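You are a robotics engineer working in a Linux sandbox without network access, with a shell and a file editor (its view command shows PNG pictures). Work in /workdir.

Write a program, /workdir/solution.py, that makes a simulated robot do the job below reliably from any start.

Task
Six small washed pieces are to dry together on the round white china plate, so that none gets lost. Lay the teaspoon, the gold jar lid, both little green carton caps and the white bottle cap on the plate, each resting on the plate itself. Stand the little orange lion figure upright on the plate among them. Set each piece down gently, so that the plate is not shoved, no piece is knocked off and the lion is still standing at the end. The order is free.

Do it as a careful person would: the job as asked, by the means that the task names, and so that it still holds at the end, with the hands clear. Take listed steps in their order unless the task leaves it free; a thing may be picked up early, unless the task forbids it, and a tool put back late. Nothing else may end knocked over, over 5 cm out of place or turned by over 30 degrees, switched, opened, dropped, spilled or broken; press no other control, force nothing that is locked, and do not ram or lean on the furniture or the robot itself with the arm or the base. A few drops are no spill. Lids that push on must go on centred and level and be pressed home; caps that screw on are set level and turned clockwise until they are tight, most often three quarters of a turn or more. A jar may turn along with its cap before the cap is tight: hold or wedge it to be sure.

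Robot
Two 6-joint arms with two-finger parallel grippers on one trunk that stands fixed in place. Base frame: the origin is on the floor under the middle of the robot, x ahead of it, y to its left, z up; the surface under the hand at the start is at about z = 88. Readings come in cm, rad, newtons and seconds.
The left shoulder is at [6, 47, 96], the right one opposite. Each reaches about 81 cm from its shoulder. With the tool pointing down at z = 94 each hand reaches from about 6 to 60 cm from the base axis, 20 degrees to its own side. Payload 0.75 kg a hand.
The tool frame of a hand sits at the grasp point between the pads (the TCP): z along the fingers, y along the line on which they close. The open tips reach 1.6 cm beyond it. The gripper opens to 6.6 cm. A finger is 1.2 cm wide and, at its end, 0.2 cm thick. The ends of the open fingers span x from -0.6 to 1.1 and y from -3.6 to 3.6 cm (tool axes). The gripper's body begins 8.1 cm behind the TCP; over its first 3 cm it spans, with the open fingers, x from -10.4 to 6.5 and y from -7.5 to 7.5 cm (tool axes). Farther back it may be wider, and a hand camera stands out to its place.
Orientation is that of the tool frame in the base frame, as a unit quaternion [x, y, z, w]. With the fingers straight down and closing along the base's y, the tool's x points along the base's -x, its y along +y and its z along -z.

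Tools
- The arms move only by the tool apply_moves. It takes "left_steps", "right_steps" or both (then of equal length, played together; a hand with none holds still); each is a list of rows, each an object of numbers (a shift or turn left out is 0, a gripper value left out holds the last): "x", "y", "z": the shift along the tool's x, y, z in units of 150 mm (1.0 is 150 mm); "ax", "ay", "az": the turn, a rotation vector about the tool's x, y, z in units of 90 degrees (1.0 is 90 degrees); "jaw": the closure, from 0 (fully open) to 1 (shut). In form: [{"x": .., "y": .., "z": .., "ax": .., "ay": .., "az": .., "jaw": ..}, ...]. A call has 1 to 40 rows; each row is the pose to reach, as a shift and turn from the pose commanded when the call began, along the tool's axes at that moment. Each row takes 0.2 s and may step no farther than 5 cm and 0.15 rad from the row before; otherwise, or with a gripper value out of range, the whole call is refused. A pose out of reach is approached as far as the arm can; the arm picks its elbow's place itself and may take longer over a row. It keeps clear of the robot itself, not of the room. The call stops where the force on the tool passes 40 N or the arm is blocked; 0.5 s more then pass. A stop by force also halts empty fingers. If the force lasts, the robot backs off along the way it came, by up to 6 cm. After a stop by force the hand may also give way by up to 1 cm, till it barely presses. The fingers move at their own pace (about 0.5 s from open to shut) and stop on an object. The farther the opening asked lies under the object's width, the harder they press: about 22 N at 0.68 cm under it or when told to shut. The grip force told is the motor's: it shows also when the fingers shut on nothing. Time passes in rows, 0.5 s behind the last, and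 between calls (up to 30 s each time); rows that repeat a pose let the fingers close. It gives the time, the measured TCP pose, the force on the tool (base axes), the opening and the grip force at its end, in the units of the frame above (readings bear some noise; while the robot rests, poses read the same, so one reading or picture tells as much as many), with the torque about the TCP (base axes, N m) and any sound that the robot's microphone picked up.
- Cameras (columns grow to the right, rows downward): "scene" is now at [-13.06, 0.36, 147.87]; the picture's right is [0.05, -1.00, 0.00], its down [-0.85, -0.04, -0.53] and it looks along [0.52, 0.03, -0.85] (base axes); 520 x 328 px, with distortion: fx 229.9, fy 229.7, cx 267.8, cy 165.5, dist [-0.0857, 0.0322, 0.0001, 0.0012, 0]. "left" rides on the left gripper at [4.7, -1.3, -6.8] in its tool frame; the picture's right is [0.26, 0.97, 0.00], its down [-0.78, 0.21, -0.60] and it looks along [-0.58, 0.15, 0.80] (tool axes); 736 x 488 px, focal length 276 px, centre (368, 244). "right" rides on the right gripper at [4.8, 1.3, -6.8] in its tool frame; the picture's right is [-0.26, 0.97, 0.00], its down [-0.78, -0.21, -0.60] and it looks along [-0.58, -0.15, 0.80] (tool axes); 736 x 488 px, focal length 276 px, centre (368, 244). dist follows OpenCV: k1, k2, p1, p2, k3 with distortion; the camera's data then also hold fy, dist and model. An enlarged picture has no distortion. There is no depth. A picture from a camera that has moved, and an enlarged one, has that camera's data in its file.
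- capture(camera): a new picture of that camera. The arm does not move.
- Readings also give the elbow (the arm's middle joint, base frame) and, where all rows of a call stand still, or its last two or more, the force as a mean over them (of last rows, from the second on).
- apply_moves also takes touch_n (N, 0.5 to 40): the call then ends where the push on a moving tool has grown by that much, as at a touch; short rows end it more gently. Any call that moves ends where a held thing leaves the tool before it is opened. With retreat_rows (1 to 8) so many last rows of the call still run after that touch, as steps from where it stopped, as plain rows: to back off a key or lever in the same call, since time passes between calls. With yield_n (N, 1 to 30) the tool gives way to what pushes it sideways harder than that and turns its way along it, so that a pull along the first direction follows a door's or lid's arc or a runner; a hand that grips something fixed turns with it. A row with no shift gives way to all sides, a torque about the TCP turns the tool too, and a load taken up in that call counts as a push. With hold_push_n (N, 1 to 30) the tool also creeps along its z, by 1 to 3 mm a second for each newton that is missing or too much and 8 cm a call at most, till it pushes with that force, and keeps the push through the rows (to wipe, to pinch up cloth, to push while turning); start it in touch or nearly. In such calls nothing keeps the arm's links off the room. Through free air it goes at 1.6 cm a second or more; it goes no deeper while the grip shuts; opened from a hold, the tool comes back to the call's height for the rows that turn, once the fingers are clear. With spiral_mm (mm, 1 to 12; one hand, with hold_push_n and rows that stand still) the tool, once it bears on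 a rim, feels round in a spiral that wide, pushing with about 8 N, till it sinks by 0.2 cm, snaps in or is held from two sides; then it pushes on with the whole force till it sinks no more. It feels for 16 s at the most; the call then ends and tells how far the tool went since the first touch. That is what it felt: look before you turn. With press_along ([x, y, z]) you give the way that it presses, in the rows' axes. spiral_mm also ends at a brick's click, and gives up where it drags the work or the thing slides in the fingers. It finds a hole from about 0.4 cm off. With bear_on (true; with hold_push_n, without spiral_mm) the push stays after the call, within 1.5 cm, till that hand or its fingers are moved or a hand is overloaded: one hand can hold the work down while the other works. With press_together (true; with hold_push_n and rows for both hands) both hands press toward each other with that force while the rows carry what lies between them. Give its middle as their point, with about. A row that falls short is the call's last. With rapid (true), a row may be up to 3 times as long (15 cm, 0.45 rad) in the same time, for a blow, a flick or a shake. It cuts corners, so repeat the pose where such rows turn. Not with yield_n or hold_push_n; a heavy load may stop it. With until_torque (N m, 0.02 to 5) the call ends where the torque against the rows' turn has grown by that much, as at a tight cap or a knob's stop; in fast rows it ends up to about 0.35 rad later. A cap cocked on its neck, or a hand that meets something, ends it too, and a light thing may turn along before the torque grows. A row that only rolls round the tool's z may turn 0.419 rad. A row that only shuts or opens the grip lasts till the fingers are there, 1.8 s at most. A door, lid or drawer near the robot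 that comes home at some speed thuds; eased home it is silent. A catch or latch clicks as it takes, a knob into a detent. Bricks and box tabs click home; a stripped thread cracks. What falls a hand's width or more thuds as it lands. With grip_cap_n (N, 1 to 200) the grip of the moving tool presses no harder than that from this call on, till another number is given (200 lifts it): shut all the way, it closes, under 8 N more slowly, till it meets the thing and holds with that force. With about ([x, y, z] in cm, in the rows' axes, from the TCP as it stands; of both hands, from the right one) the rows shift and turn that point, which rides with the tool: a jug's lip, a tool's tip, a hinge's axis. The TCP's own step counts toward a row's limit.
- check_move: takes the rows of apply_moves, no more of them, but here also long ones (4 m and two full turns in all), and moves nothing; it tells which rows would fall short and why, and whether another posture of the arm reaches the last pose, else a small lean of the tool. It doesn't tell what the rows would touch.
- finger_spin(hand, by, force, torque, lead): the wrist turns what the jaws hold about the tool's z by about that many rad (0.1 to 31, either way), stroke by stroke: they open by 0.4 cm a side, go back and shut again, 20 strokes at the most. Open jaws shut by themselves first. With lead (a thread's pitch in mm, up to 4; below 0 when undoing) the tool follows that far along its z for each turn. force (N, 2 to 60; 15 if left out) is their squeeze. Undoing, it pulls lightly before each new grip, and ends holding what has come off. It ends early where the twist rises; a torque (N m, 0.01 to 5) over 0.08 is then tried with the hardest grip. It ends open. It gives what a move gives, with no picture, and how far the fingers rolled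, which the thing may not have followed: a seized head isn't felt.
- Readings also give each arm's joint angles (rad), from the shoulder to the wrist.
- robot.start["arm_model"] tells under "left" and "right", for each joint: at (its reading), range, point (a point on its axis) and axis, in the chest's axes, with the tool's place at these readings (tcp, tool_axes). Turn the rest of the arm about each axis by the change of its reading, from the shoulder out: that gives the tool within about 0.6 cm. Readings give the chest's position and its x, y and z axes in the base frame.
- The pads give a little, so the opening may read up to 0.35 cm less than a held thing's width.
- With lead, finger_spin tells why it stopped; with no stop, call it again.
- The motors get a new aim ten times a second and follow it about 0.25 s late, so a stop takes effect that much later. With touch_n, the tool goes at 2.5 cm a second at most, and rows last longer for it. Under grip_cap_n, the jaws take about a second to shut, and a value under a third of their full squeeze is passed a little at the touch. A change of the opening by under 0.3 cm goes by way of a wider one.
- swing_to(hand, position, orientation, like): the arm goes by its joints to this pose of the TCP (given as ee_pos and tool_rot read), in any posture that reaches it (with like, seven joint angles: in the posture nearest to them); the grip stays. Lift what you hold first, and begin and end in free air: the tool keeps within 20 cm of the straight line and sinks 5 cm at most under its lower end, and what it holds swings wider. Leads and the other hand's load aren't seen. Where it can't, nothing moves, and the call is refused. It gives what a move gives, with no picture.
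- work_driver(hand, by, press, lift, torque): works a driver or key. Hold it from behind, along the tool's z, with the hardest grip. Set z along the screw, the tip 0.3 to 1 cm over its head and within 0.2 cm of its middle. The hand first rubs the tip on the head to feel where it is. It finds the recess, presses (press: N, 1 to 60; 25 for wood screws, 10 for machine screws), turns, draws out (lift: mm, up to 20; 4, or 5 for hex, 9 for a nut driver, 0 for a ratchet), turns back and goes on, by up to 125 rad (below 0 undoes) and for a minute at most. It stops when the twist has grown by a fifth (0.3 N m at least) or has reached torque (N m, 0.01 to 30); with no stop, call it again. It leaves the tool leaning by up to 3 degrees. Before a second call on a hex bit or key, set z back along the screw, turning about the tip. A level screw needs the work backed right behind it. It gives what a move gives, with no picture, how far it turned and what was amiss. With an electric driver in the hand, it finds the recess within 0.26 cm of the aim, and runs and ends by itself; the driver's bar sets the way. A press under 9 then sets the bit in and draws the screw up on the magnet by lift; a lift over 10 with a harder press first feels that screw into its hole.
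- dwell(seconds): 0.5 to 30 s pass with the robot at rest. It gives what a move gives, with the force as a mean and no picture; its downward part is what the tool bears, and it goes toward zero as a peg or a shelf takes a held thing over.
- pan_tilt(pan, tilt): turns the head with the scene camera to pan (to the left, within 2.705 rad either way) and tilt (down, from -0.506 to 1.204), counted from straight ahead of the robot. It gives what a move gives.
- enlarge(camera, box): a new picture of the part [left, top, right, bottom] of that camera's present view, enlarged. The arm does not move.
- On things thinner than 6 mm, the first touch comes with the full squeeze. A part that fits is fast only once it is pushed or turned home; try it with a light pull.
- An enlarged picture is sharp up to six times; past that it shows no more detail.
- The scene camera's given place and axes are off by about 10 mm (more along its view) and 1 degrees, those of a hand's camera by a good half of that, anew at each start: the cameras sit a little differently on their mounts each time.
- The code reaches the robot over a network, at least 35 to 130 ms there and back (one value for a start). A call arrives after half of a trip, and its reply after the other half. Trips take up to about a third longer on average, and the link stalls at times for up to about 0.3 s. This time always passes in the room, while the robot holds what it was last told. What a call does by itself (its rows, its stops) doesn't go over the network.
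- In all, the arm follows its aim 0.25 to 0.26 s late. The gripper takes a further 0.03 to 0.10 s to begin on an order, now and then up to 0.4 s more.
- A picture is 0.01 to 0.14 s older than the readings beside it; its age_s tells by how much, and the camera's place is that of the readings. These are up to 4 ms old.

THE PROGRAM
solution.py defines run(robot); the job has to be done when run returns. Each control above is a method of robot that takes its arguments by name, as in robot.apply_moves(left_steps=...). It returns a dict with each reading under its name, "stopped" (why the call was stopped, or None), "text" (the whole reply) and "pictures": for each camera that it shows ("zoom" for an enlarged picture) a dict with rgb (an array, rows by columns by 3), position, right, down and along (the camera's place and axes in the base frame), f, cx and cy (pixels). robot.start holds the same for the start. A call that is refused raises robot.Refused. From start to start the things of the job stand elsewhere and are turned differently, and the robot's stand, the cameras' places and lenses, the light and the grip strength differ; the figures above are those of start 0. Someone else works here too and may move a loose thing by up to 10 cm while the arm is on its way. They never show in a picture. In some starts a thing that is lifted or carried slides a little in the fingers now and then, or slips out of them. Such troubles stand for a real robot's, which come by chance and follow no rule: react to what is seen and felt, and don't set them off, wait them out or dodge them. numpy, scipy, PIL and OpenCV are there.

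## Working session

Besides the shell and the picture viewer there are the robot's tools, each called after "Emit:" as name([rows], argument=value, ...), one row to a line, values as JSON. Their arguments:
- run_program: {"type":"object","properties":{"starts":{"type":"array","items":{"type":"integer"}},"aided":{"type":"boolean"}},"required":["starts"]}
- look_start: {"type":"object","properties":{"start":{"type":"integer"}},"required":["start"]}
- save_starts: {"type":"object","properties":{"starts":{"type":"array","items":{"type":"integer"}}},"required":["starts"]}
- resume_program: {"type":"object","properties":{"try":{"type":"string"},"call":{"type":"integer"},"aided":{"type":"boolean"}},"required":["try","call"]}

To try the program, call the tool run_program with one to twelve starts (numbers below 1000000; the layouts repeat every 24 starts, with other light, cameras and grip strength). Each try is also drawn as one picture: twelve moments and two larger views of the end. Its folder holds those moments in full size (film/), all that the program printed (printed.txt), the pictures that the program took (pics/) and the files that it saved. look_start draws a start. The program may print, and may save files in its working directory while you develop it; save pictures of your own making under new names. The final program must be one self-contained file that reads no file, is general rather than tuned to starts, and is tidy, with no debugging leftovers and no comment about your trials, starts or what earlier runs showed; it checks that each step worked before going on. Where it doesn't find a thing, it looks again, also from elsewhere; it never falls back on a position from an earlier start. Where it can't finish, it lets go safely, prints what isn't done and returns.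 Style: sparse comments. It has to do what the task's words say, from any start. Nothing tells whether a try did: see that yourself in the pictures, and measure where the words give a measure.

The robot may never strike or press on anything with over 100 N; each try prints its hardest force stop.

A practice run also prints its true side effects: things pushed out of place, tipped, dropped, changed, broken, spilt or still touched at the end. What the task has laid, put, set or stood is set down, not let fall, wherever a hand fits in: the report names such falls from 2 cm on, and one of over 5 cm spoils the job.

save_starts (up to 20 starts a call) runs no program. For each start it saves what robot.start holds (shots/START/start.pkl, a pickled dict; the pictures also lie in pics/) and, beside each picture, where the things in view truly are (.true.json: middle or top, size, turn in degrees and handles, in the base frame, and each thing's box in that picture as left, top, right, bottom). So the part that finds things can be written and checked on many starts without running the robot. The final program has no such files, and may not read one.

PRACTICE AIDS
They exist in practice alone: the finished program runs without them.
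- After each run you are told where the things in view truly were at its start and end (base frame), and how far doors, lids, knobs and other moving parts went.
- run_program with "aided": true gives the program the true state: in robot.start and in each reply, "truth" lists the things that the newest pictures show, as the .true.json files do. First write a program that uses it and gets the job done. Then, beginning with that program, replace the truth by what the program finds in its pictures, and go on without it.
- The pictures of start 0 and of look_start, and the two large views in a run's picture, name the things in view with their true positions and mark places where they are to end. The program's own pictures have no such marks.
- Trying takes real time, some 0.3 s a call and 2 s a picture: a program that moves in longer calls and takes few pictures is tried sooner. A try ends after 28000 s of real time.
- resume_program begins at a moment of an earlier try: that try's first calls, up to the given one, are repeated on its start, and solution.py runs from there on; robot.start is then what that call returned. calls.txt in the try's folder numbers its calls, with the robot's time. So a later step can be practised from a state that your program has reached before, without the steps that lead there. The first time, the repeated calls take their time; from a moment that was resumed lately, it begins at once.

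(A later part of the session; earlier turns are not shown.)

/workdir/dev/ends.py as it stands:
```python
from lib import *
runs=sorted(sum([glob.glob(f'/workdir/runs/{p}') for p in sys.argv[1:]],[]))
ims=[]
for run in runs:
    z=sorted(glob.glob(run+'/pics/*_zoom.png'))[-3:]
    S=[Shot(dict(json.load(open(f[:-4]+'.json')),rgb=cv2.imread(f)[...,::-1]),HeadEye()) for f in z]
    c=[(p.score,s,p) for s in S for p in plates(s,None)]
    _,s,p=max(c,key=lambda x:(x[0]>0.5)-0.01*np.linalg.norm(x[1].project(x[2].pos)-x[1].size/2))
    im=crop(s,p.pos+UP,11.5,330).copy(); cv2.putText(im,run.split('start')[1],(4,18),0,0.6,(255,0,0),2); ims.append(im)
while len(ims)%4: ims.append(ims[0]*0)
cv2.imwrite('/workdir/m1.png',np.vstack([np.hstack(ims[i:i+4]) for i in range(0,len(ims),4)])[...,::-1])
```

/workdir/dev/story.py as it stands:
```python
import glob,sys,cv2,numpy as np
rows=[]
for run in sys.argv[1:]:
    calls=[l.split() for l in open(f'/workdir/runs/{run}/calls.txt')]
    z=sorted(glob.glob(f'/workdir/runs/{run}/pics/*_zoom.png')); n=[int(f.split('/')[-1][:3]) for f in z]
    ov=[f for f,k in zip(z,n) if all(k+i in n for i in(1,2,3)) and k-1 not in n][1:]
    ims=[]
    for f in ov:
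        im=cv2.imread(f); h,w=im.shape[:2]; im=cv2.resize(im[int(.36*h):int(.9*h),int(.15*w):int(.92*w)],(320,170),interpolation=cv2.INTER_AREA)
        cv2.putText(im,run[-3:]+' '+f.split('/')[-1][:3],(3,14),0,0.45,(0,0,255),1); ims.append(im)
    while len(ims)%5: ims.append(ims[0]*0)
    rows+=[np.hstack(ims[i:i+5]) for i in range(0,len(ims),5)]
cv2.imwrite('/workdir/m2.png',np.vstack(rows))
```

View /workdir/m2.png

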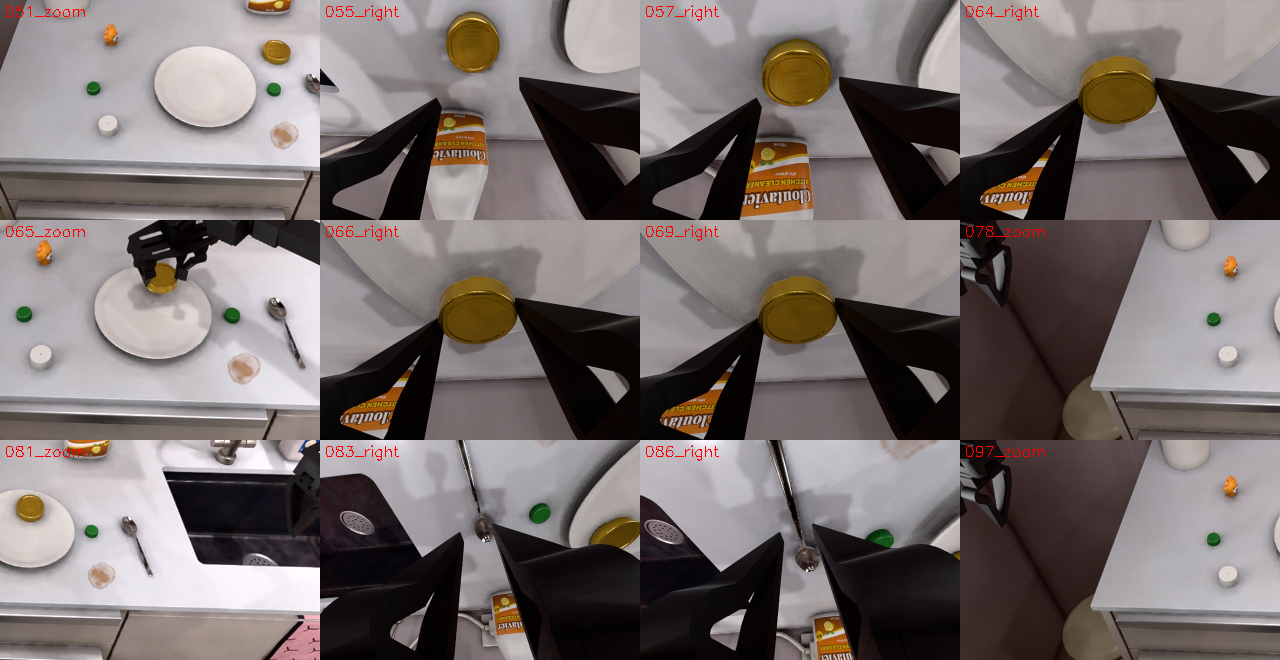

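Emit:
run_program(starts=[252,253,254,255,256,257,258,259,260,261,262,263], aided=false)

```text
start 252: the program ran to its end; ended at 323 s after 188 calls; force stops 0; side effects: none; picture: runs/034_start252/film.png
truly, at the start (base frame, cm): teaspoon middle [32.9, -24.9, 88.7], turned 53.0 degrees; side plate middle [46.9, 0.5, 89.0], turned -5.0 degrees; lid middle [50.0, -17.0, 88.7], turned -90.0 degrees; lid middle [39.0, 21.0, 88.5], turned -90.0 degrees; lid middle [40.0, -15.0, 88.5], turned -90.0 degrees; washing-up liquid cap middle [30.0, 17.0, 88.9], turned -90.0 degrees; lion straw topper middle [38.0, 27.0, 90.0], turned -85.0 degrees; top linen unit drawer middle [42.1, 9.1, 77.2], slid to 0.0 (shut 0.0, open 38.5); spray bottle trigger middle [65.0, -13.3, 110.5], turned to -0.0 degrees (shut 0.0, open 20.0); kitchen roll middle [65.0, 31.0, 99.5], turned -90.0 degrees; spray bottle middle [65.0, -17.0, 101.5], turned -90.0 degrees
truly, at the end (base frame, cm): teaspoon middle [44.0, 4.0, 89.8], turned 35.0 degrees; side plate middle [46.9, 0.5, 89.0], turned -5.0 degrees; lid middle [46.2, -4.4, 89.6], turned -60.0 degrees; lid middle [41.3, -1.7, 89.4], turned -73.0 degrees; lid middle [51.5, -1.7, 89.2], turned -105.0 degrees; washing-up liquid cap middle [52.0, 4.3, 89.8], turned -51.0 degrees; lion straw topper middle [47.5, 1.6, 90.6], turned -84.0 degrees; kitchen roll middle [65.0, 31.0, 99.5], turned -90.0 degrees; pure water lever middle [64.0, -47.7, 93.0], turned to 0.0 degrees (shut 0.0, open 80.0)
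truly, parts that move: top linen unit drawer slides from 0 (shut) to 385 (open) mm: 0 at the start, 0 to 0 on the way, 0 at the end; spray bottle trigger turns from 0 (shut) to 20 (open) degrees: -0 at the start, -0 to -0 on the way, -0 at the end; pure water lever turns from 0 (shut) to 80 (open) degrees: 0 at the start, 0 to 0 on the way, 0 at the end; second linen unit drawer slides from 0 (shut) to 385 (open) mm: 0 at the start, 0 to 0 on the way, 0 at the end; filtered water lever turns from 0 (shut) to 80 (open) degrees: 0 at the start, 0 to 0 on the way, 0 at the end
All six pieces are on the plate, and the lion stands.

start 253: the program ran to its end; ended at 364 s after 206 calls; force stops 0; side effects: none; picture: runs/034_start253/film.png
truly, at the start (base frame, cm): teaspoon middle [42.2, -34.2, 88.7], turned -1.0 degrees; side plate middle [53.5, 2.7, 89.0], turned -169.0 degrees; lid middle [50.0, -22.0, 88.7], turned -90.0 degrees; lid middle [39.0, 16.0, 88.5], turned -90.0 degrees; lid middle [40.0, -20.0, 88.5], turned -90.0 degrees; washing-up liquid cap middle [30.0, 12.0, 88.9], turned -90.0 degrees; lion straw topper middle [35.5, 10.5, 90.0], turned -24.0 degrees; spray bottle trigger middle [65.0, -18.3, 110.5], turned to -0.0 degrees (shut 0.0, open 20.0); top linen unit drawer middle [42.1, 4.1, 77.2], slid to 0.0 (shut 0.0, open 38.5); spray bottle middle [65.0, -22.0, 101.5], turned -90.0 degrees; kitchen roll middle [65.0, 26.0, 99.5], turned -90.0 degrees
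truly, at the end (base frame, cm): teaspoon middle [51.4, 1.8, 89.8], turned 28.0 degrees; side plate middle [53.5, 2.7, 89.0], turned -169.0 degrees; lid middle [53.8, -2.5, 89.7], turned -59.0 degrees; lid middle [52.4, 9.7, 89.6], turned -86.0 degrees; lid middle [46.7, 3.2, 89.5], turned -111.0 degrees; washing-up liquid cap middle [56.7, 8.6, 89.9], turned -100.0 degrees; lion straw topper middle [50.4, 5.6, 90.6], turned -33.0 degrees
truly, parts that move: spray bottle trigger turns from 0 (shut) to 20 (open) degrees: -0 at the start, -0 to -0 on the way, -0 at the end; top linen unit drawer slides from 0 (shut) to 385 (open) mm: 0 at the start, 0 to 0 on the way, 0 at the end; pure water lever turns from 0 (shut) to 80 (open) degrees: 0 at the start, 0 to 0 on the way, 0 at the end; second linen unit drawer slides from 0 (shut) to 385 (open) mm: 0 at the start, 0 to 0 on the way, 0 at the end; filtered water lever turns from 0 (shut) to 80 (open) degrees: 0 at the start, 0 to 0 on the way, 0 at the end; soap pump slides from 0 (shut) to 14 (open) mm: -0 at the start, -0 to -0 on the way, -0 at the end
the teaspoon is not seen where it was
All six pieces are on the plate, and the lion stands.

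start 254: the program ran to its end; ended at 356 s after 210 calls; force stops 0; side effects: none; picture: runs/034_start254/film.png
truly, at the start (base frame, cm): teaspoon middle [32.6, -23.1, 88.7], turned -156.0 degrees; side plate middle [42.4, 5.4, 89.0], turned -91.0 degrees; lid middle [50.0, -12.0, 88.7], turned -90.0 degrees; lid middle [39.0, 26.0, 88.5], turned -90.0 degrees; lid middle [40.0, -10.0, 88.5], turned -90.0 degrees; washing-up liquid cap middle [30.0, 22.0, 88.9], turned -90.0 degrees; lion straw topper middle [51.6, 25.1, 90.0], turned -38.0 degrees; top linen unit drawer middle [42.1, 14.1, 77.2], slid to 0.0 (shut 0.0, open 38.5); kitchen roll middle [65.0, 36.0, 99.5], turned -90.0 degrees; spray bottle middle [65.0, -12.0, 101.5], turned -90.0 degrees; heater power button middle [45.4, -21.3, 144.0], slid to -0.0 (shut 0.0, open 0.4)
truly, at the end (base frame, cm): teaspoon middle [41.5, 4.3, 89.4], turned -125.0 degrees; side plate middle [42.4, 5.4, 89.0], turned -91.0 degrees; lid middle [45.4, 1.1, 89.7], turned -43.0 degrees; lid middle [42.0, 11.3, 89.4], turned -138.0 degrees; lid middle [36.5, 3.9, 89.4], turned -129.0 degrees; washing-up liquid cap middle [47.7, 6.7, 89.5], turned -106.0 degrees; lion straw topper middle [39.4, 7.6, 90.6], turned -97.0 degrees; heater temperature dial middle [44.8, -36.5, 143.0], turned to 0.0 degrees (shut -45.0, open 45.0); heater power button middle [45.4, -21.3, 144.0], slid to -0.0 (shut 0.0, open 0.4); kitchen roll middle [65.0, 36.0, 99.5], turned -90.0 degrees; pure water lever middle [64.0, -42.8, 93.0], turned to 0.0 degrees (shut 0.0, open 80.0); tap spout middle [58.4, -70.9, 116.5], turned to 0.0 degrees (shut -35.0, open 75.0); filtered water lever middle [64.0, -50.4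, 93.0], turned to 0.0 degrees (shut 0.0, open 80.0); pink hand towel middle [26.5, -58.5, 72.3], its own corners [[24.6, -48.9, 59.8], [25.4, -68.4, 59.8], [27.6, -67.9, 65.1], [27.7, -48.6, 65.2]], 8% lying open
truly, parts that move: top linen unit drawer slides from 0 (shut) to 385 (open) mm: 0 at the start, 0 to 0 on the way, 0 at the end; heater power button slides from 0 (shut) to 4 (open) mm: -0 at the start, -0 to -0 on the way, -0 at the end; heater temperature dial turns from -45 (shut) to 45 (open) degrees: 0 at the start, 0 to 0 on the way, 0 at the end; filtered water lever turns from 0 (shut) to 80 (open) degrees: 0 at the start, 0 to 0 on the way, 0 at the end; pure water lever turns from 0 (shut) to 80 (open) degrees: 0 at the start, 0 to 0 on the way, 0 at the end; spray bottle trigger turns from 0 (shut) to 20 (open) degrees: -0 at the start, -0 to -0 on the way, -0 at the end; second linen unit drawer slides from 0 (shut) to 385 (open) mm: 0 at the start, 0 to 0 on the way, 0 at the end; tap spout turns from -35 (shut) to 75 (open) degrees: 0 at the start, 0 to 0 on the way, 0 at the end
the right arm fell short: stopped in row 8 (right hand): the held thing left the tool; the commanded pose is now the measured one
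All six pieces are on the plate, and the lion stands.

start 255: the program ran to its end; ended at 379 s after 217 calls; force stops 0; side effects: none; picture: runs/034_start255/film.png
truly, at the start (base frame, cm): teaspoon middle [27.7, -28.7, 88.7], turned 97.0 degrees; side plate middle [37.7, 1.4, 89.0], turned -162.0 degrees; lid middle [50.0, -17.0, 88.7], turned -90.0 degrees; lid middle [39.0, 21.0, 88.5], turned -90.0 degrees; lid middle [40.0, -15.0, 88.5], turned -90.0 degrees; washing-up liquid cap middle [30.0, 17.0, 88.9], turned -90.0 degrees; lion straw topper middle [47.0, 25.3, 90.0], turned -53.0 degrees; top linen unit drawer middle [42.1, 9.1, 77.2], slid to 0.0 (shut 0.0, open 38.5); spray bottle middle [65.0, -17.0, 101.5], turned -90.0 degrees; kitchen roll middle [65.0, 31.0, 99.5], turned -90.0 degrees
truly, at the end (base frame, cm): teaspoon middle [39.3, -0.3, 89.4], turned -109.0 degrees; side plate middle [37.7, 1.4, 89.0], turned -162.0 degrees; lid middle [35.7, 5.5, 89.6], turned -46.0 degrees; lid middle [43.2, 1.4, 89.2], turned -63.0 degrees; lid middle [42.0, -2.5, 89.2], turned -117.0 degrees; washing-up liquid cap middle [31.0, 2.2, 89.9], turned -32.0 degrees; lion straw topper middle [34.7, -0.8, 90.6], turned -85.0 degrees; heater temperature dial middle [44.8, -41.5, 143.0], turned to 0.0 degrees (shut -45.0, open 45.0); heater power button middle [45.4, -26.3, 144.0], slid to -0.0 (shut 0.0, open 0.4); kitchen roll middle [65.0, 31.0, 99.5], turned -90.0 degrees; pure water lever middle [64.0, -47.8, 93.0], turned to 0.0 degrees (shut 0.0, open 80.0)
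truly, parts that move: top linen unit drawer slides from 0 (shut) to 385 (open) mm: 0 at the start, 0 to 0 on the way, 0 at the end; heater temperature dial turns from -45 (shut) to 45 (open) degrees: 0 at the start, 0 to 0 on the way, 0 at the end; heater power button slides from 0 (shut) to 4 (open) mm: -0 at the start, -0 to -0 on the way, -0 at the end; pure water lever turns from 0 (shut) to 80 (open) degrees: 0 at the start, 0 to 0 on the way, 0 at the end; spray bottle trigger turns from 0 (shut) to 20 (open) degrees: -0 at the start, -0 to -0 on the way, -0 at the end; second linen unit drawer slides from 0 (shut) to 385 (open) mm: 0 at the start, 0 to 0 on the way, 0 at the end; filtered water lever turns from 0 (shut) to 80 (open) degrees: 0 at the start, 0 to 0 on the way, 0 at the end
All six pieces are on the plate, and the lion stands.

start 256: the program ran to its end; ended at 338 s after 190 calls; force stops 0; side effects: none; picture: runs/034_start256/film.png
truly, at the start (base frame, cm): teaspoon middle [27.4, -27.2, 88.7], turned -96.0 degrees; side plate middle [35.6, 3.1, 89.0], turned -176.0 degrees; lid middle [50.0, -17.0, 88.7], turned -90.0 degrees; lid middle [39.0, 21.0, 88.5], turned -90.0 degrees; lid middle [40.0, -15.0, 88.5], turned -90.0 degrees; washing-up liquid cap middle [30.0, 17.0, 88.9], turned -90.0 degrees; lion straw topper middle [59.1, 11.4, 90.0], turned -20.0 degrees; top linen unit drawer middle [42.1, 9.1, 77.2], slid to 0.0 (shut 0.0, open 38.5); spray bottle trigger middle [65.0, -13.3, 110.5], turned to -0.0 degrees (shut 0.0, open 20.0); spray bottle middle [65.0, -17.0, 101.5], turned -90.0 degrees; heater power button middle [45.4, -26.3, 144.0], slid to -0.0 (shut 0.0, open 0.4)
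truly, at the end (base frame, cm): teaspoon middle [33.7, 4.2, 89.3], turned -132.0 degrees; side plate middle [35.7, 3.0, 89.0], turned -175.0 degrees; lid middle [36.1, -1.8, 89.6], turned -49.0 degrees; lid middle [33.2, 8.8, 89.4], turned -106.0 degrees; lid middle [40.9, 7.7, 89.5], turned -58.0 degrees; washing-up liquid cap middle [30.1, 5.7, 89.8], turned -90.0 degrees; lion straw topper middle [39.7, 3.3, 90.6], turned -72.0 degrees; heater temperature dial middle [44.8, -41.5, 143.0], turned to 0.0 degrees (shut -45.0, open 45.0); kitchen roll middle [65.0, 31.0, 99.5], turned -90.0 degrees; pure water lever middle [64.0, -47.8, 93.0], turned to 0.0 degrees (shut 0.0, open 80.0)
truly, parts that move: top linen unit drawer slides from 0 (shut) to 385 (open) mm: 0 at the start, 0 to 0 on the way, 0 at the end; spray bottle trigger turns from 0 (shut) to 20 (open) degrees: -0 at the start, -0 to -0 on the way, -0 at the end; heater power button slides from 0 (shut) to 4 (open) mm: -0 at the start, -0 to -0 on the way, -0 at the end; heater temperature dial turns from -45 (shut) to 45 (open) degrees: 0 at the start, 0 to 0 on the way, 0 at the end; pure water lever turns from 0 (shut) to 80 (open) degrees: 0 at the start, 0 to 0 on the way, 0 at the end; second linen unit drawer slides from 0 (shut) to 385 (open) mm: 0 at the start, 0 to 0 on the way, 0 at the end; filtered water lever turns from 0 (shut) to 80 (open) degrees: 0 at the start, 0 to 0 on the way, 0 at the end
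All six pieces are on the plate, and the lion stands.

start 257: the program ran to its end; ended at 379 s after 214 calls; force stops 0; side effects: none; picture: runs/034_start257/film.png
truly, at the start (base frame, cm): teaspoon middle [41.4, -34.1, 88.7], turned 74.0 degrees; side plate middle [49.5, -6.0, 89.0], turned -4.0 degrees; lid middle [50.0, -22.0, 88.7], turned -90.0 degrees; lid middle [39.0, 16.0, 88.5], turned -90.0 degrees; lid middle [40.0, -20.0, 88.5], turned -90.0 degrees; washing-up liquid cap middle [30.0, 12.0, 88.9], turned -90.0 degrees; lion straw topper middle [57.6, 8.4, 90.0], turned 54.0 degrees; top linen unit drawer middle [42.1, 4.1, 77.2], slid to 0.0 (shut 0.0, open 38.5); spray bottle trigger middle [65.0, -18.3, 110.5], turned to -0.0 degrees (shut 0.0, open 20.0); spray bottle middle [65.0, -22.0, 101.5], turned -90.0 degrees; kitchen roll middle [65.0, 26.0, 99.5], turned -90.0 degrees
truly, at the end (base frame, cm): teaspoon middle [49.4, -10.7, 89.8], turned -1.0 degrees; side plate middle [49.5, -6.0, 89.0], turned -4.0 degrees; lid middle [54.2, -4.9, 89.6], turned -79.0 degrees; lid middle [43.8, -2.7, 89.5], turned -83.0 degrees; lid middle [44.0, -7.0, 89.2], turned 175.0 degrees; washing-up liquid cap middle [48.4, -7.0, 89.5], turned -98.0 degrees; lion straw topper middle [48.6, -1.9, 90.6], turned 42.0 degrees; kitchen roll middle [65.0, 26.0, 99.5], turned -90.0 degrees; pure water lever middle [64.0, -52.7, 93.0], turned to 0.0 degrees (shut 0.0, open 80.0)
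truly, parts that move: top linen unit drawer slides from 0 (shut) to 385 (open) mm: 0 at the start, 0 to 0 on the way, 0 at the end; spray bottle trigger turns from 0 (shut) to 20 (open) degrees: -0 at the start, -0 to -0 on the way, -0 at the end; pure water lever turns from 0 (shut) to 80 (open) degrees: 0 at the start, 0 to 0 on the way, 0 at the end; second linen unit drawer slides from 0 (shut) to 385 (open) mm: 0 at the start, 0 to 0 on the way, 0 at the end; filtered water lever turns from 0 (shut) to 80 (open) degrees: 0 at the start, 0 to 0 on the way, 0 at the end
the teaspoon is not seen where it was
All six pieces are on the plate, and the lion stands.

start 258: the program ran to its end; ended at 328 s after 195 calls; force stops 0; side effects: none; picture: runs/034_start258/film.png
truly, at the start (base frame, cm): teaspoon middle [31.8, -22.9, 88.7], turned -116.0 degrees; side plate middle [43.1, 3.5, 89.0], turned 4.0 degrees; lid middle [50.0, -17.0, 88.7], turned -90.0 degrees; lid middle [39.0, 21.0, 88.5], turned -90.0 degrees; lid middle [40.0, -15.0, 88.5], turned -90.0 degrees; washing-up liquid cap middle [30.0, 17.0, 88.9], turned -90.0 degrees; lion straw topper middle [59.7, 14.4, 90.0], turned -60.0 degrees; top linen unit drawer middle [42.1, 9.1, 77.2], slid to 0.0 (shut 0.0, open 38.5); spray bottle trigger middle [65.0, -13.3, 110.5], turned to -0.0 degrees (shut 0.0, open 20.0); spray bottle middle [65.0, -17.0, 101.5], turned -90.0 degrees; kitchen roll middle [65.0, 31.0, 99.5], turned -90.0 degrees; heater power button middle [45.4, -26.3, 144.0], slid to -0.0 (shut 0.0, open 0.4)
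truly, at the end (base frame, cm): teaspoon middle [42.8, 3.2, 89.3], turned -127.0 degrees; side plate middle [43.1, 3.5, 89.0], turned 4.0 degrees; lid middle [46.6, -0.1, 89.6], turned -40.0 degrees; lid middle [48.6, 5.3, 89.2], turned -114.0 degrees; lid middle [42.5, -3.3, 89.5], turned -48.0 degrees; washing-up liquid cap middle [42.5, 8.8, 89.5], turned -103.0 degrees; lion straw topper middle [39.3, 4.8, 90.6], turned -119.0 degrees; kitchen roll middle [65.0, 31.0, 99.5], turned -90.0 degrees
truly, parts that move: top linen unit drawer slides from 0 (shut) to 385 (open) mm: 0 at the start, 0 to 0 on the way, 0 at the end; spray bottle trigger turns from 0 (shut) to 20 (open) degrees: -0 at the start, -0 to -0 on the way, -0 at the end; heater power button slides from 0 (shut) to 4 (open) mm: -0 at the start, -0 to -0 on the way, -0 at the end; heater temperature dial turns from -45 (shut) to 45 (open) degrees: 0 at the start, 0 to 0 on the way, 0 at the end; pure water lever turns from 0 (shut) to 80 (open) degrees: 0 at the start, 0 to 0 on the way, 0 at the end; second linen unit drawer slides from 0 (shut) to 385 (open) mm: 0 at the start, 0 to 0 on the way, 0 at the end; filtered water lever turns from 0 (shut) to 80 (open) degrees: 0 at the start, 0 to 0 on the way, 0 at the end
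All six pieces are on the plate, and the lion stands.

start 259: the program ran to its end; ended at 334 s after 196 calls; force stops 0; side effects: none; picture: runs/034_start259/film.png
truly, at the start (base frame, cm): teaspoon middle [31.4, -26.5, 88.7], turned 42.0 degrees; side plate middle [45.0, 3.9, 89.0], turned 1.0 degrees; lid middle [50.0, -17.0, 88.7], turned -90.0 degrees; lid middle [39.0, 21.0, 88.5], turned -90.0 degrees; lid middle [40.0, -15.0, 88.5], turned -90.0 degrees; washing-up liquid cap middle [30.0, 17.0, 88.9], turned -90.0 degrees; lion straw topper middle [36.1, 26.1, 90.0], turned -108.0 degrees; top linen unit drawer middle [42.1, 9.1, 77.2], slid to 0.0 (shut 0.0, open 38.5); kitchen roll middle [65.0, 31.0, 99.5], turned -90.0 degrees; spray bottle trigger middle [65.0, -13.3, 110.5], turned to -0.0 degrees (shut 0.0, open 20.0); spray bottle middle [65.0, -17.0, 101.5], turned -90.0 degrees
truly, at the end (base frame, cm): teaspoon middle [44.6, 3.1, 89.5], turned 50.0 degrees; side plate middle [45.0, 3.9, 89.0], turned 1.0 degrees; lid middle [48.2, -0.6, 89.7], turned -42.0 degrees; lid middle [51.2, 4.4, 89.4], turned -78.0 degrees; lid middle [39.5, 1.7, 89.4], turned -129.0 degrees; washing-up liquid cap middle [44.5, 9.8, 89.8], turned -118.0 degrees; lion straw topper middle [41.7, 5.6, 90.6], turned -156.0 degrees; kitchen roll middle [65.0, 31.0, 99.5], turned -90.0 degrees
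truly, parts that move: top linen unit drawer slides from 0 (shut) to 385 (open) mm: 0 at the start, 0 to 0 on the way, 0 at the end; spray bottle trigger turns from 0 (shut) to 20 (open) degrees: -0 at the start, -0 to -0 on the way, -0 at the end; pure water lever turns from 0 (shut) to 80 (open) degrees: 0 at the start, 0 to 0 on the way, 0 at the end; second linen unit drawer slides from 0 (shut) to 385 (open) mm: 0 at the start, 0 to 0 on the way, 0 at the end; filtered water lever turns from 0 (shut) to 80 (open) degrees: 0 at the start, 0 to 0 on the way, 0 at the end
All six pieces are on the plate, and the lion stands.

start 260: the program ran to its end; ended at 331 s after 192 calls; force stops 0; side effects: none; picture: runs/034_start260/film.png
truly, at the start (base frame, cm): teaspoon middle [36.8, -24.3, 88.7], turned -124.0 degrees; side plate middle [39.9, 0.1, 89.0], turned 174.0 degrees; lid middle [50.0, -17.0, 88.7], turned -90.0 degrees; lid middle [39.0, 21.0, 88.5], turned -90.0 degrees; lid middle [40.0, -15.0, 88.5], turned -90.0 degrees; washing-up liquid cap middle [30.0, 17.0, 88.9], turned -90.0 degrees; lion straw topper middle [53.8, 27.4, 90.0], turned 101.0 degrees; top linen unit drawer middle [42.1, 9.1, 77.2], slid to 0.0 (shut 0.0, open 38.5); spray bottle trigger middle [65.0, -13.3, 110.5], turned to -0.0 degrees (shut 0.0, open 20.0); spray bottle middle [65.0, -17.0, 101.5], turned -90.0 degrees; kitchen roll middle [65.0, 31.0, 99.5], turned -90.0 degrees
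truly, at the end (base frame, cm): teaspoon middle [39.7, -1.0, 89.3], turned -114.0 degrees; side plate middle [40.0, -0.2, 89.0], turned 174.0 degrees; lid middle [44.1, -3.6, 89.7], turned -93.0 degrees; lid middle [44.9, 1.9, 89.2], turned -101.0 degrees; lid middle [40.8, -7.3, 89.6], turned -123.0 degrees; washing-up liquid cap middle [38.0, 4.8, 89.5], turned -92.0 degrees; lion straw topper middle [36.0, 0.1, 90.6], turned 66.0 degrees; kitchen roll middle [65.0, 31.0, 99.5], turned -90.0 degrees; pure water lever middle [64.0, -47.8, 93.0], turned to 0.0 degrees (shut 0.0, open 80.0)
truly, parts that move: top linen unit drawer slides from 0 (shut) to 385 (open) mm: 0 at the start, 0 to 0 on the way, 0 at the end; spray bottle trigger turns from 0 (shut) to 20 (open) degrees: -0 at the start, -0 to -0 on the way, -0 at the end; pure water lever turns from 0 (shut) to 80 (open) degrees: 0 at the start, 0 to 0 on the way, 0 at the end; second linen unit drawer slides from 0 (shut) to 385 (open) mm: 0 at the start, 0 to 0 on the way, 0 at the end; filtered water lever turns from 0 (shut) to 80 (open) degrees: 0 at the start, 0 to 0 on the way, 0 at the end
All six pieces are on the plate, and the lion stands.

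start 261: the program ran to its end; ended at 324 s after 192 calls; force stops 0; side effects: none; picture: runs/034_start261/film.png
truly, at the start (base frame, cm): teaspoon middle [31.7, -29.1, 88.7], turned -50.0 degrees; side plate middle [45.0, 6.7, 89.0], turned 88.0 degrees; lid middle [50.0, -17.0, 88.7], turned -90.0 degrees; lid middle [39.0, 21.0, 88.5], turned -90.0 degrees; lid middle [40.0, -15.0, 88.5], turned -90.0 degrees; washing-up liquid cap middle [30.0, 17.0, 88.9], turned -90.0 degrees; lion straw topper middle [59.3, 17.0, 90.0], turned -94.0 degrees; top linen unit drawer middle [42.1, 9.1, 77.2], slid to 0.0 (shut 0.0, open 38.5); spray bottle trigger middle [65.0, -13.3, 110.5], turned to -0.0 degrees (shut 0.0, open 20.0); spray bottle middle [65.0, -17.0, 101.5], turned -90.0 degrees; kitchen roll middle [65.0, 31.0, 99.5], turned -90.0 degrees
truly, at the end (base frame, cm): teaspoon middle [47.2, 3.3, 89.6], turned 43.0 degrees; side plate middle [45.0, 6.7, 89.0], turned 88.0 degrees; lid middle [41.6, 4.5, 89.3], turned -69.0 degrees; lid middle [45.0, 13.3, 89.5], turned -145.0 degrees; lid middle [48.5, 0.8, 89.5], turned -48.0 degrees; washing-up liquid cap middle [41.4, 10.6, 89.5], turned -136.0 degrees; lion straw topper middle [46.1, 8.8, 90.6], turned -142.0 degrees; kitchen roll middle [65.0, 31.0, 99.5], turned -90.0 degrees
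truly, parts that move: top linen unit drawer slides from 0 (shut) to 385 (open) mm: 0 at the start, 0 to 0 on the way, 0 at the end; spray bottle trigger turns from 0 (shut) to 20 (open) degrees: -0 at the start, -0 to -0 on the way, -0 at the end; pure water lever turns from 0 (shut) to 80 (open) degrees: 0 at the start, 0 to 0 on the way, 0 at the end; second linen unit drawer slides from 0 (shut) to 385 (open) mm: 0 at the start, 0 to 0 on the way, 0 at the end; filtered water lever turns from 0 (shut) to 80 (open) degrees: 0 at the start, 0 to 0 on the way, 0 at the end
All six pieces are on the plate, and the lion stands.

start 262: the program ran to its end; ended at 356 s after 203 calls; force stops 0; side effects: none; picture: runs/034_start262/film.png
truly, at the start (base frame, cm): teaspoon middle [29.7, -25.4, 88.7], turned -55.0 degrees; side plate middle [44.8, -4.4, 89.0], turned -177.0 degrees; lid middle [50.0, -22.0, 88.7], turned -90.0 degrees; lid middle [39.0, 16.0, 88.5], turned -90.0 degrees; lid middle [40.0, -20.0, 88.5], turned -90.0 degrees; washing-up liquid cap middle [30.0, 12.0, 88.9], turned -90.0 degrees; lion straw topper middle [55.8, 26.9, 90.0], turned 66.0 degrees; spray bottle trigger middle [65.0, -18.3, 110.5], turned to -0.0 degrees (shut 0.0, open 20.0); spray bottle middle [65.0, -22.0, 101.5], turned -90.0 degrees; top linen unit drawer middle [42.1, 4.1, 77.2], slid to 0.0 (shut 0.0, open 38.5); heater plug middle [73.8, -27.7, 94.2], turned -90.0 degrees; kitchen roll middle [65.0, 26.0, 99.5], turned -90.0 degrees; pure water lever middle [64.0, -52.8, 93.0], turned to 0.0 degrees (shut 0.0, open 80.0)
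truly, at the end (base frame, cm): teaspoon middle [41.4, -6.2, 89.6], turned -72.0 degrees; side plate middle [44.8, -4.4, 89.0], turned -177.0 degrees; lid middle [49.3, -3.3, 89.6], turned -75.0 degrees; lid middle [47.8, 2.1, 89.6], turned -130.0 degrees; lid middle [47.1, -9.0, 89.2], turned -86.0 degrees; washing-up liquid cap middle [38.4, -6.4, 89.9], turned -61.0 degrees; lion straw topper middle [43.6, -0.7, 90.6], turned 72.0 degrees; heater temperature dial middle [44.8, -46.5, 143.0], turned to 0.0 degrees (shut -45.0, open 45.0)
truly, parts that move: spray bottle trigger turns from 0 (shut) to 20 (open) degrees: -0 at the start, -0 to -0 on the way, -0 at the end; top linen unit drawer slides from 0 (shut) to 385 (open) mm: 0 at the start, 0 to 0 on the way, 0 at the end; pure water lever turns from 0 (shut) to 80 (open) degrees: 0 at the start, 0 to 0 on the way, 0 at the end; heater temperature dial turns from -45 (shut) to 45 (open) degrees: 0 at the start, 0 to 0 on the way, 0 at the end; second linen unit drawer slides from 0 (shut) to 385 (open) mm: 0 at the start, 0 to 0 on the way, 0 at the end; filtered water lever turns from 0 (shut) to 80 (open) degrees: 0 at the start, 0 to 0 on the way, 0 at the end
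the teaspoon is not seen where it was
All six pieces are on the plate, and the lion stands.

start 263: the program ran to its end; ended at 434 s after 213 calls; force stops 0; side effects: none; picture: runs/034_start263/film.png
truly, at the start (base frame, cm): teaspoon middle [38.6, -24.9, 88.7], turned -34.0 degrees; side plate middle [47.0, 5.5, 89.0], turned -172.0 degrees; lid middle [50.0, -17.0, 88.7], turned -90.0 degrees; lid middle [39.0, 21.0, 88.5], turned -90.0 degrees; lid middle [40.0, -15.0, 88.5], turned -90.0 degrees; washing-up liquid cap middle [30.0, 17.0, 88.9], turned -90.0 degrees; lion straw topper middle [61.8, 18.6, 90.0], turned -107.0 degrees; top linen unit drawer middle [42.1, 9.1, 77.2], slid to 0.0 (shut 0.0, open 38.5); spray bottle trigger middle [65.0, -13.3, 110.5], turned to -0.0 degrees (shut 0.0, open 20.0); spray bottle middle [65.0, -17.0, 101.5], turned -90.0 degrees; kitchen roll middle [65.0, 31.0, 99.5], turned -90.0 degrees
truly, at the end (base frame, cm): teaspoon middle [49.3, 2.0, 89.7], turned 46.0 degrees; side plate middle [47.0, 5.5, 89.0], turned -172.0 degrees; lid middle [45.1, 4.5, 89.3], turned -72.0 degrees; lid middle [41.5, 8.8, 89.4], turned -82.0 degrees; lid middle [42.8, -0.1, 89.6], turned -80.0 degrees; washing-up liquid cap middle [44.6, 12.1, 90.0], turned -134.0 degrees; lion straw topper middle [48.9, 9.1, 90.6], turned -173.0 degrees; kitchen roll middle [65.0, 31.0, 99.5], turned -90.0 degrees; pure water lever middle [64.0, -47.7, 93.0], turned to 0.0 degrees (shut 0.0, open 80.0)
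truly, parts that move: top linen unit drawer slides from 0 (shut) to 385 (open) mm: 0 at the start, 0 to 0 on the way, 0 at the end; spray bottle trigger turns from 0 (shut) to 20 (open) degrees: -0 at the start, -0 to -0 on the way, -0 at the end; pure water lever turns from 0 (shut) to 80 (open) degrees: 0 at the start, 0 to 0 on the way, 0 at the end; second linen unit drawer slides from 0 (shut) to 385 (open) mm: 0 at the start, 0 to 0 on the way, 0 at the end; filtered water lever turns from 0 (shut) to 80 (open) degrees: 0 at the start, 0 to 0 on the way, 0 at the end
All six pieces are on the plate, and the lion stands.
```

```bash
cd /workdir/dev; python ends.py '034_*'; python story.py 034_start253 034_start254 034_start255 034_start257 034_start262 034_start263 2>&1; cd ..; cmp solution.py dev/final_v9.py && cmp solution.py runs/034_start263/solution.py && echo same
```

```text
same
```

View /workdir/m1.png

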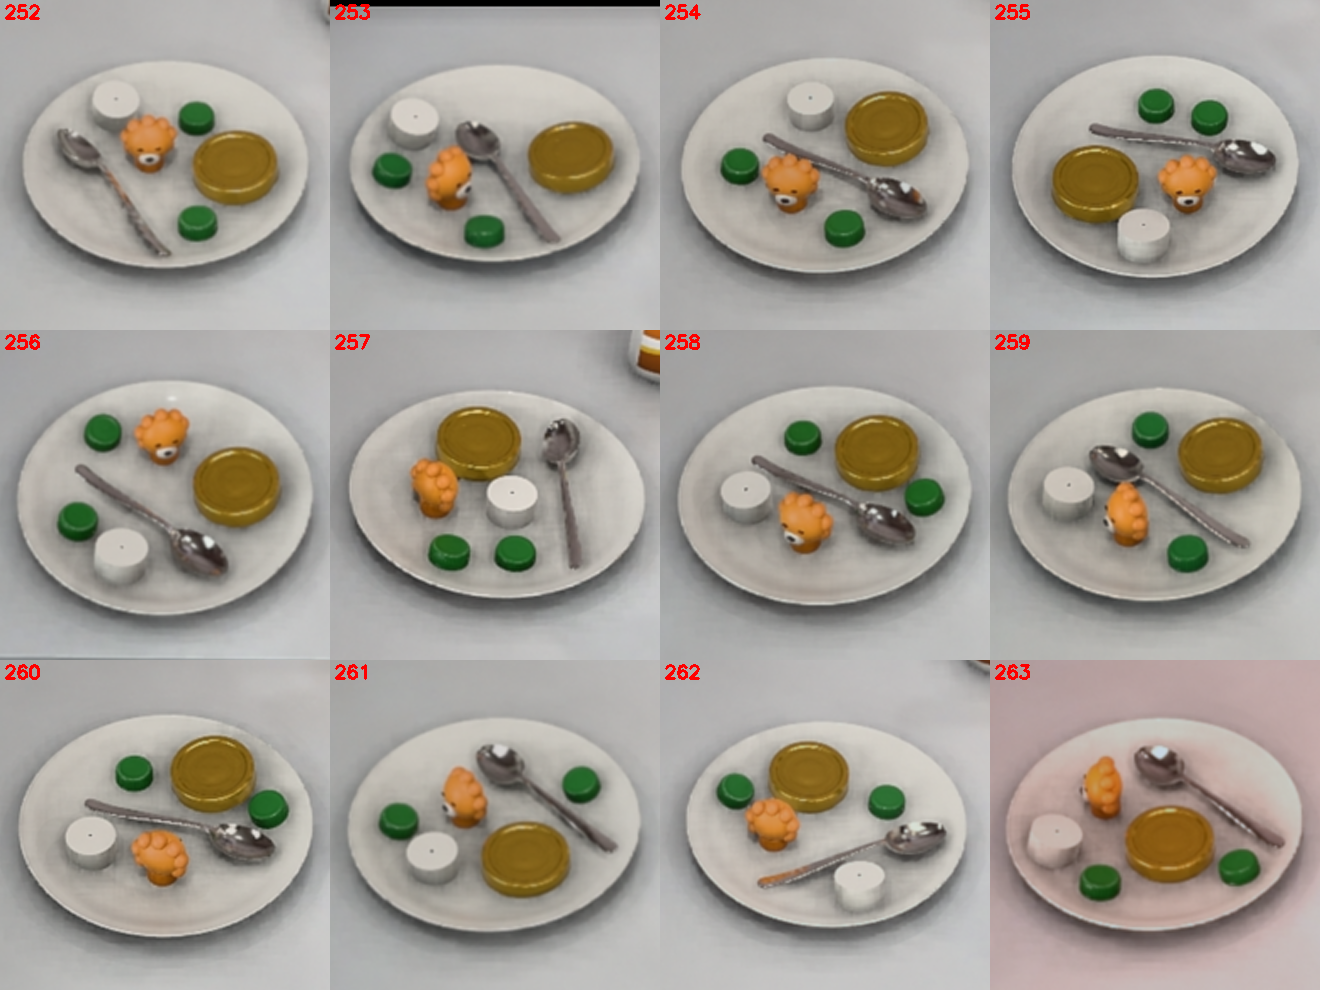

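View /workdir/m2.png

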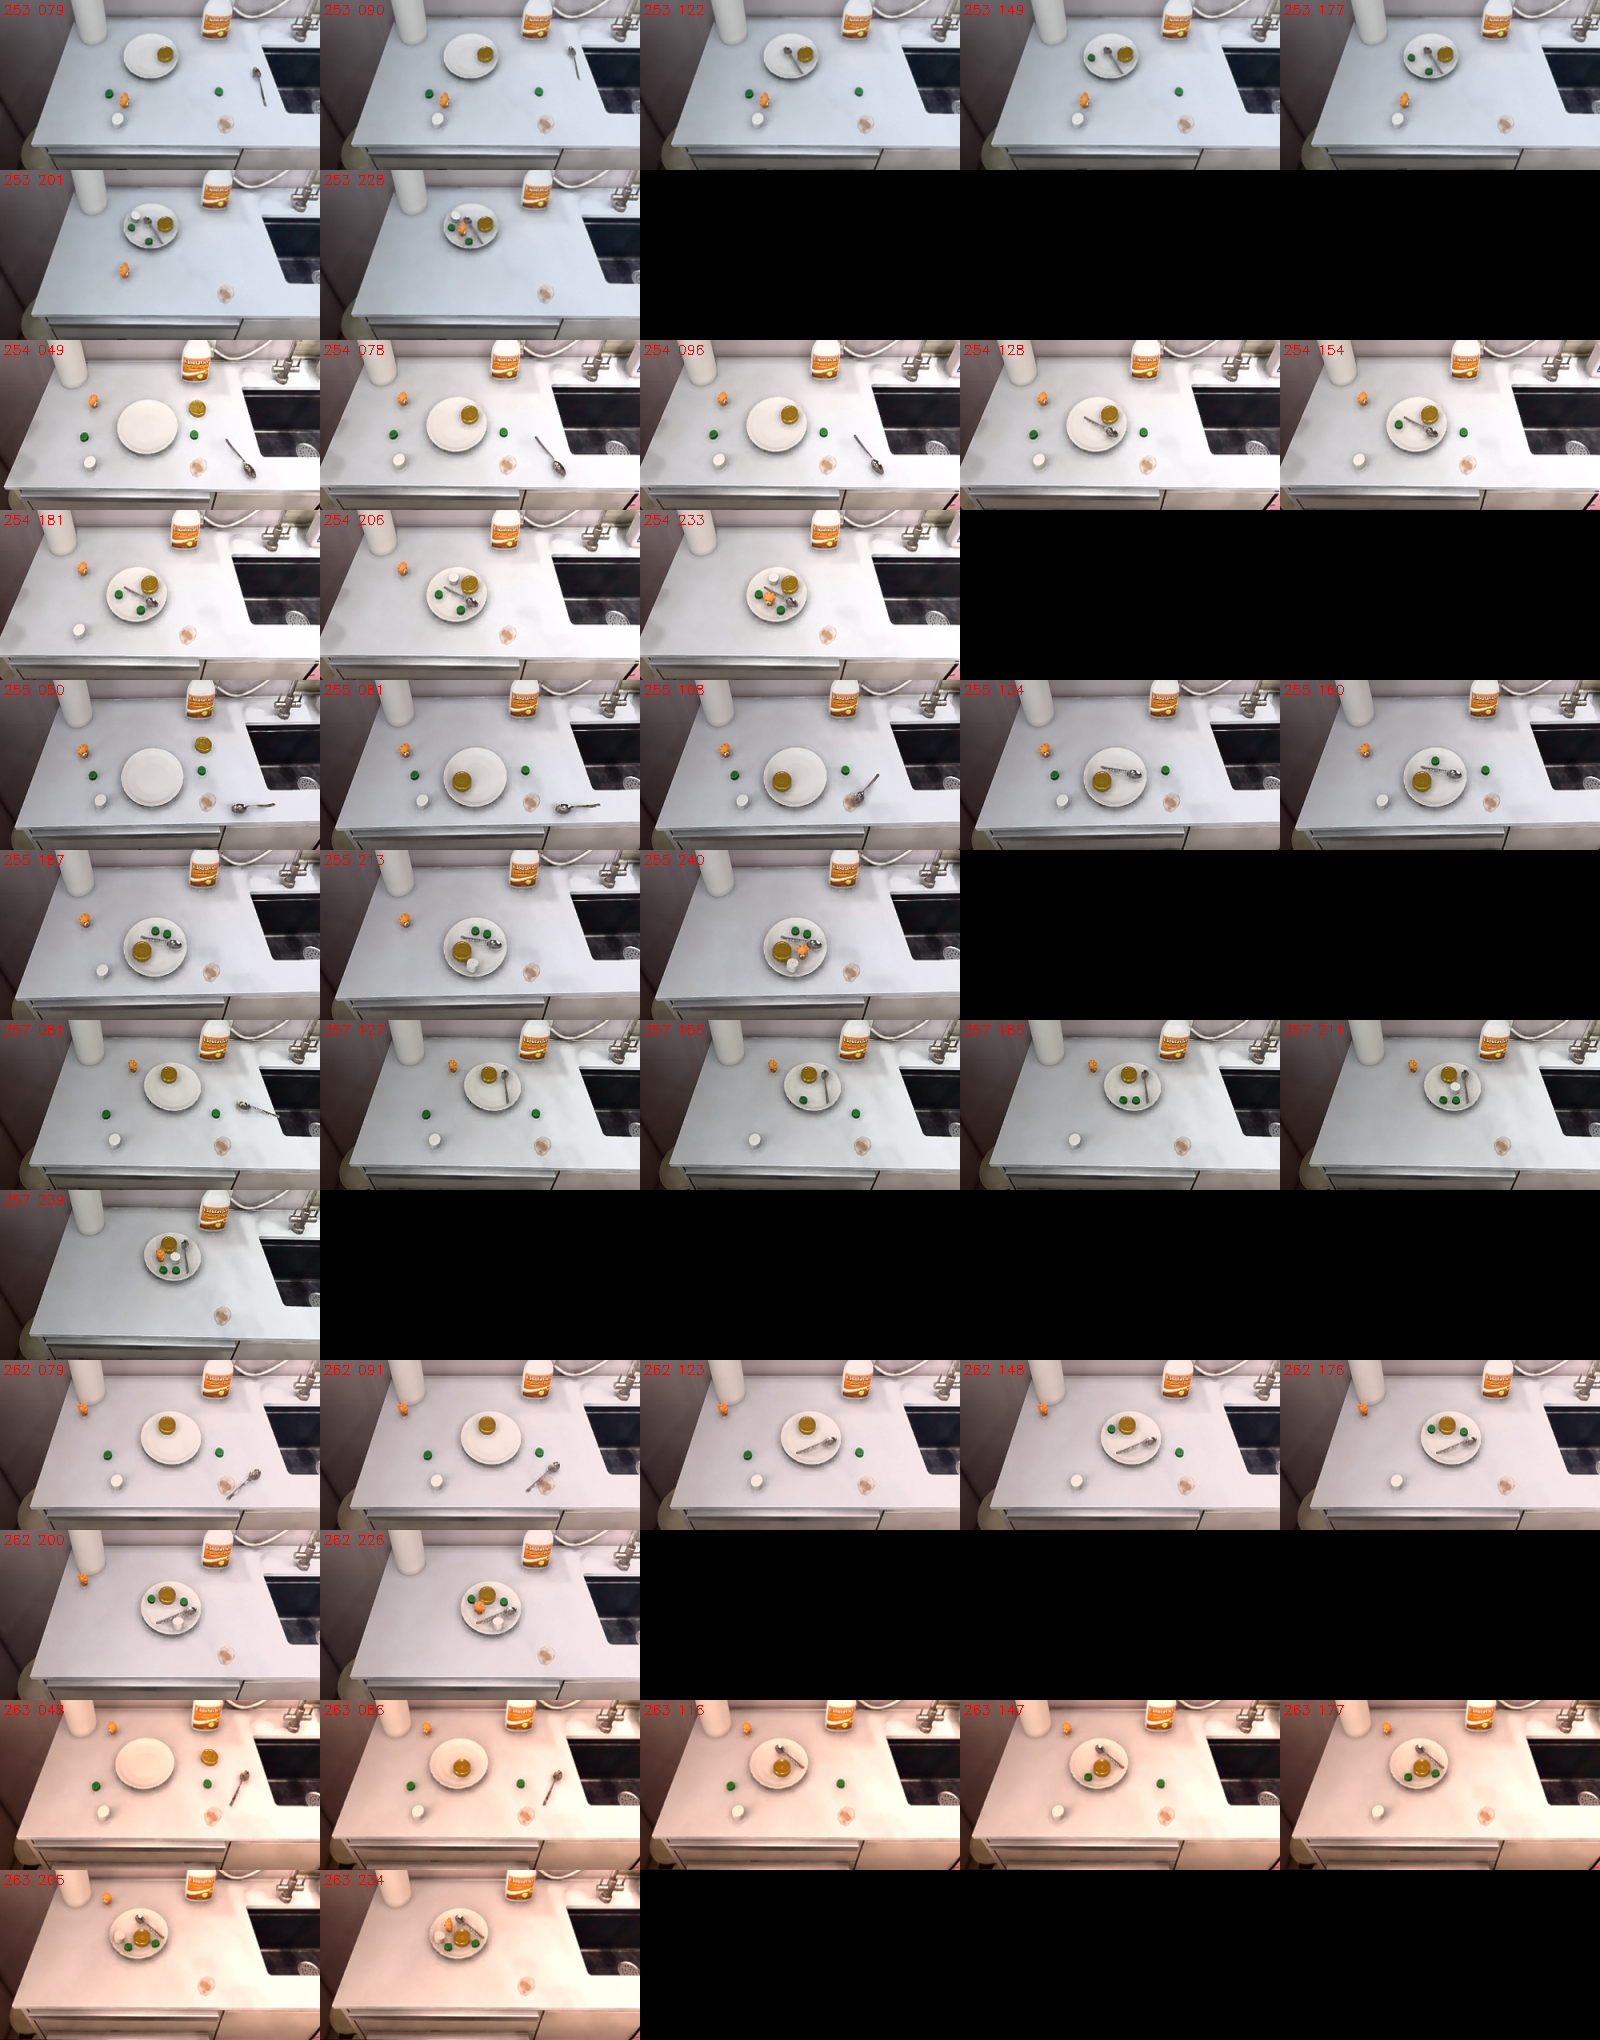

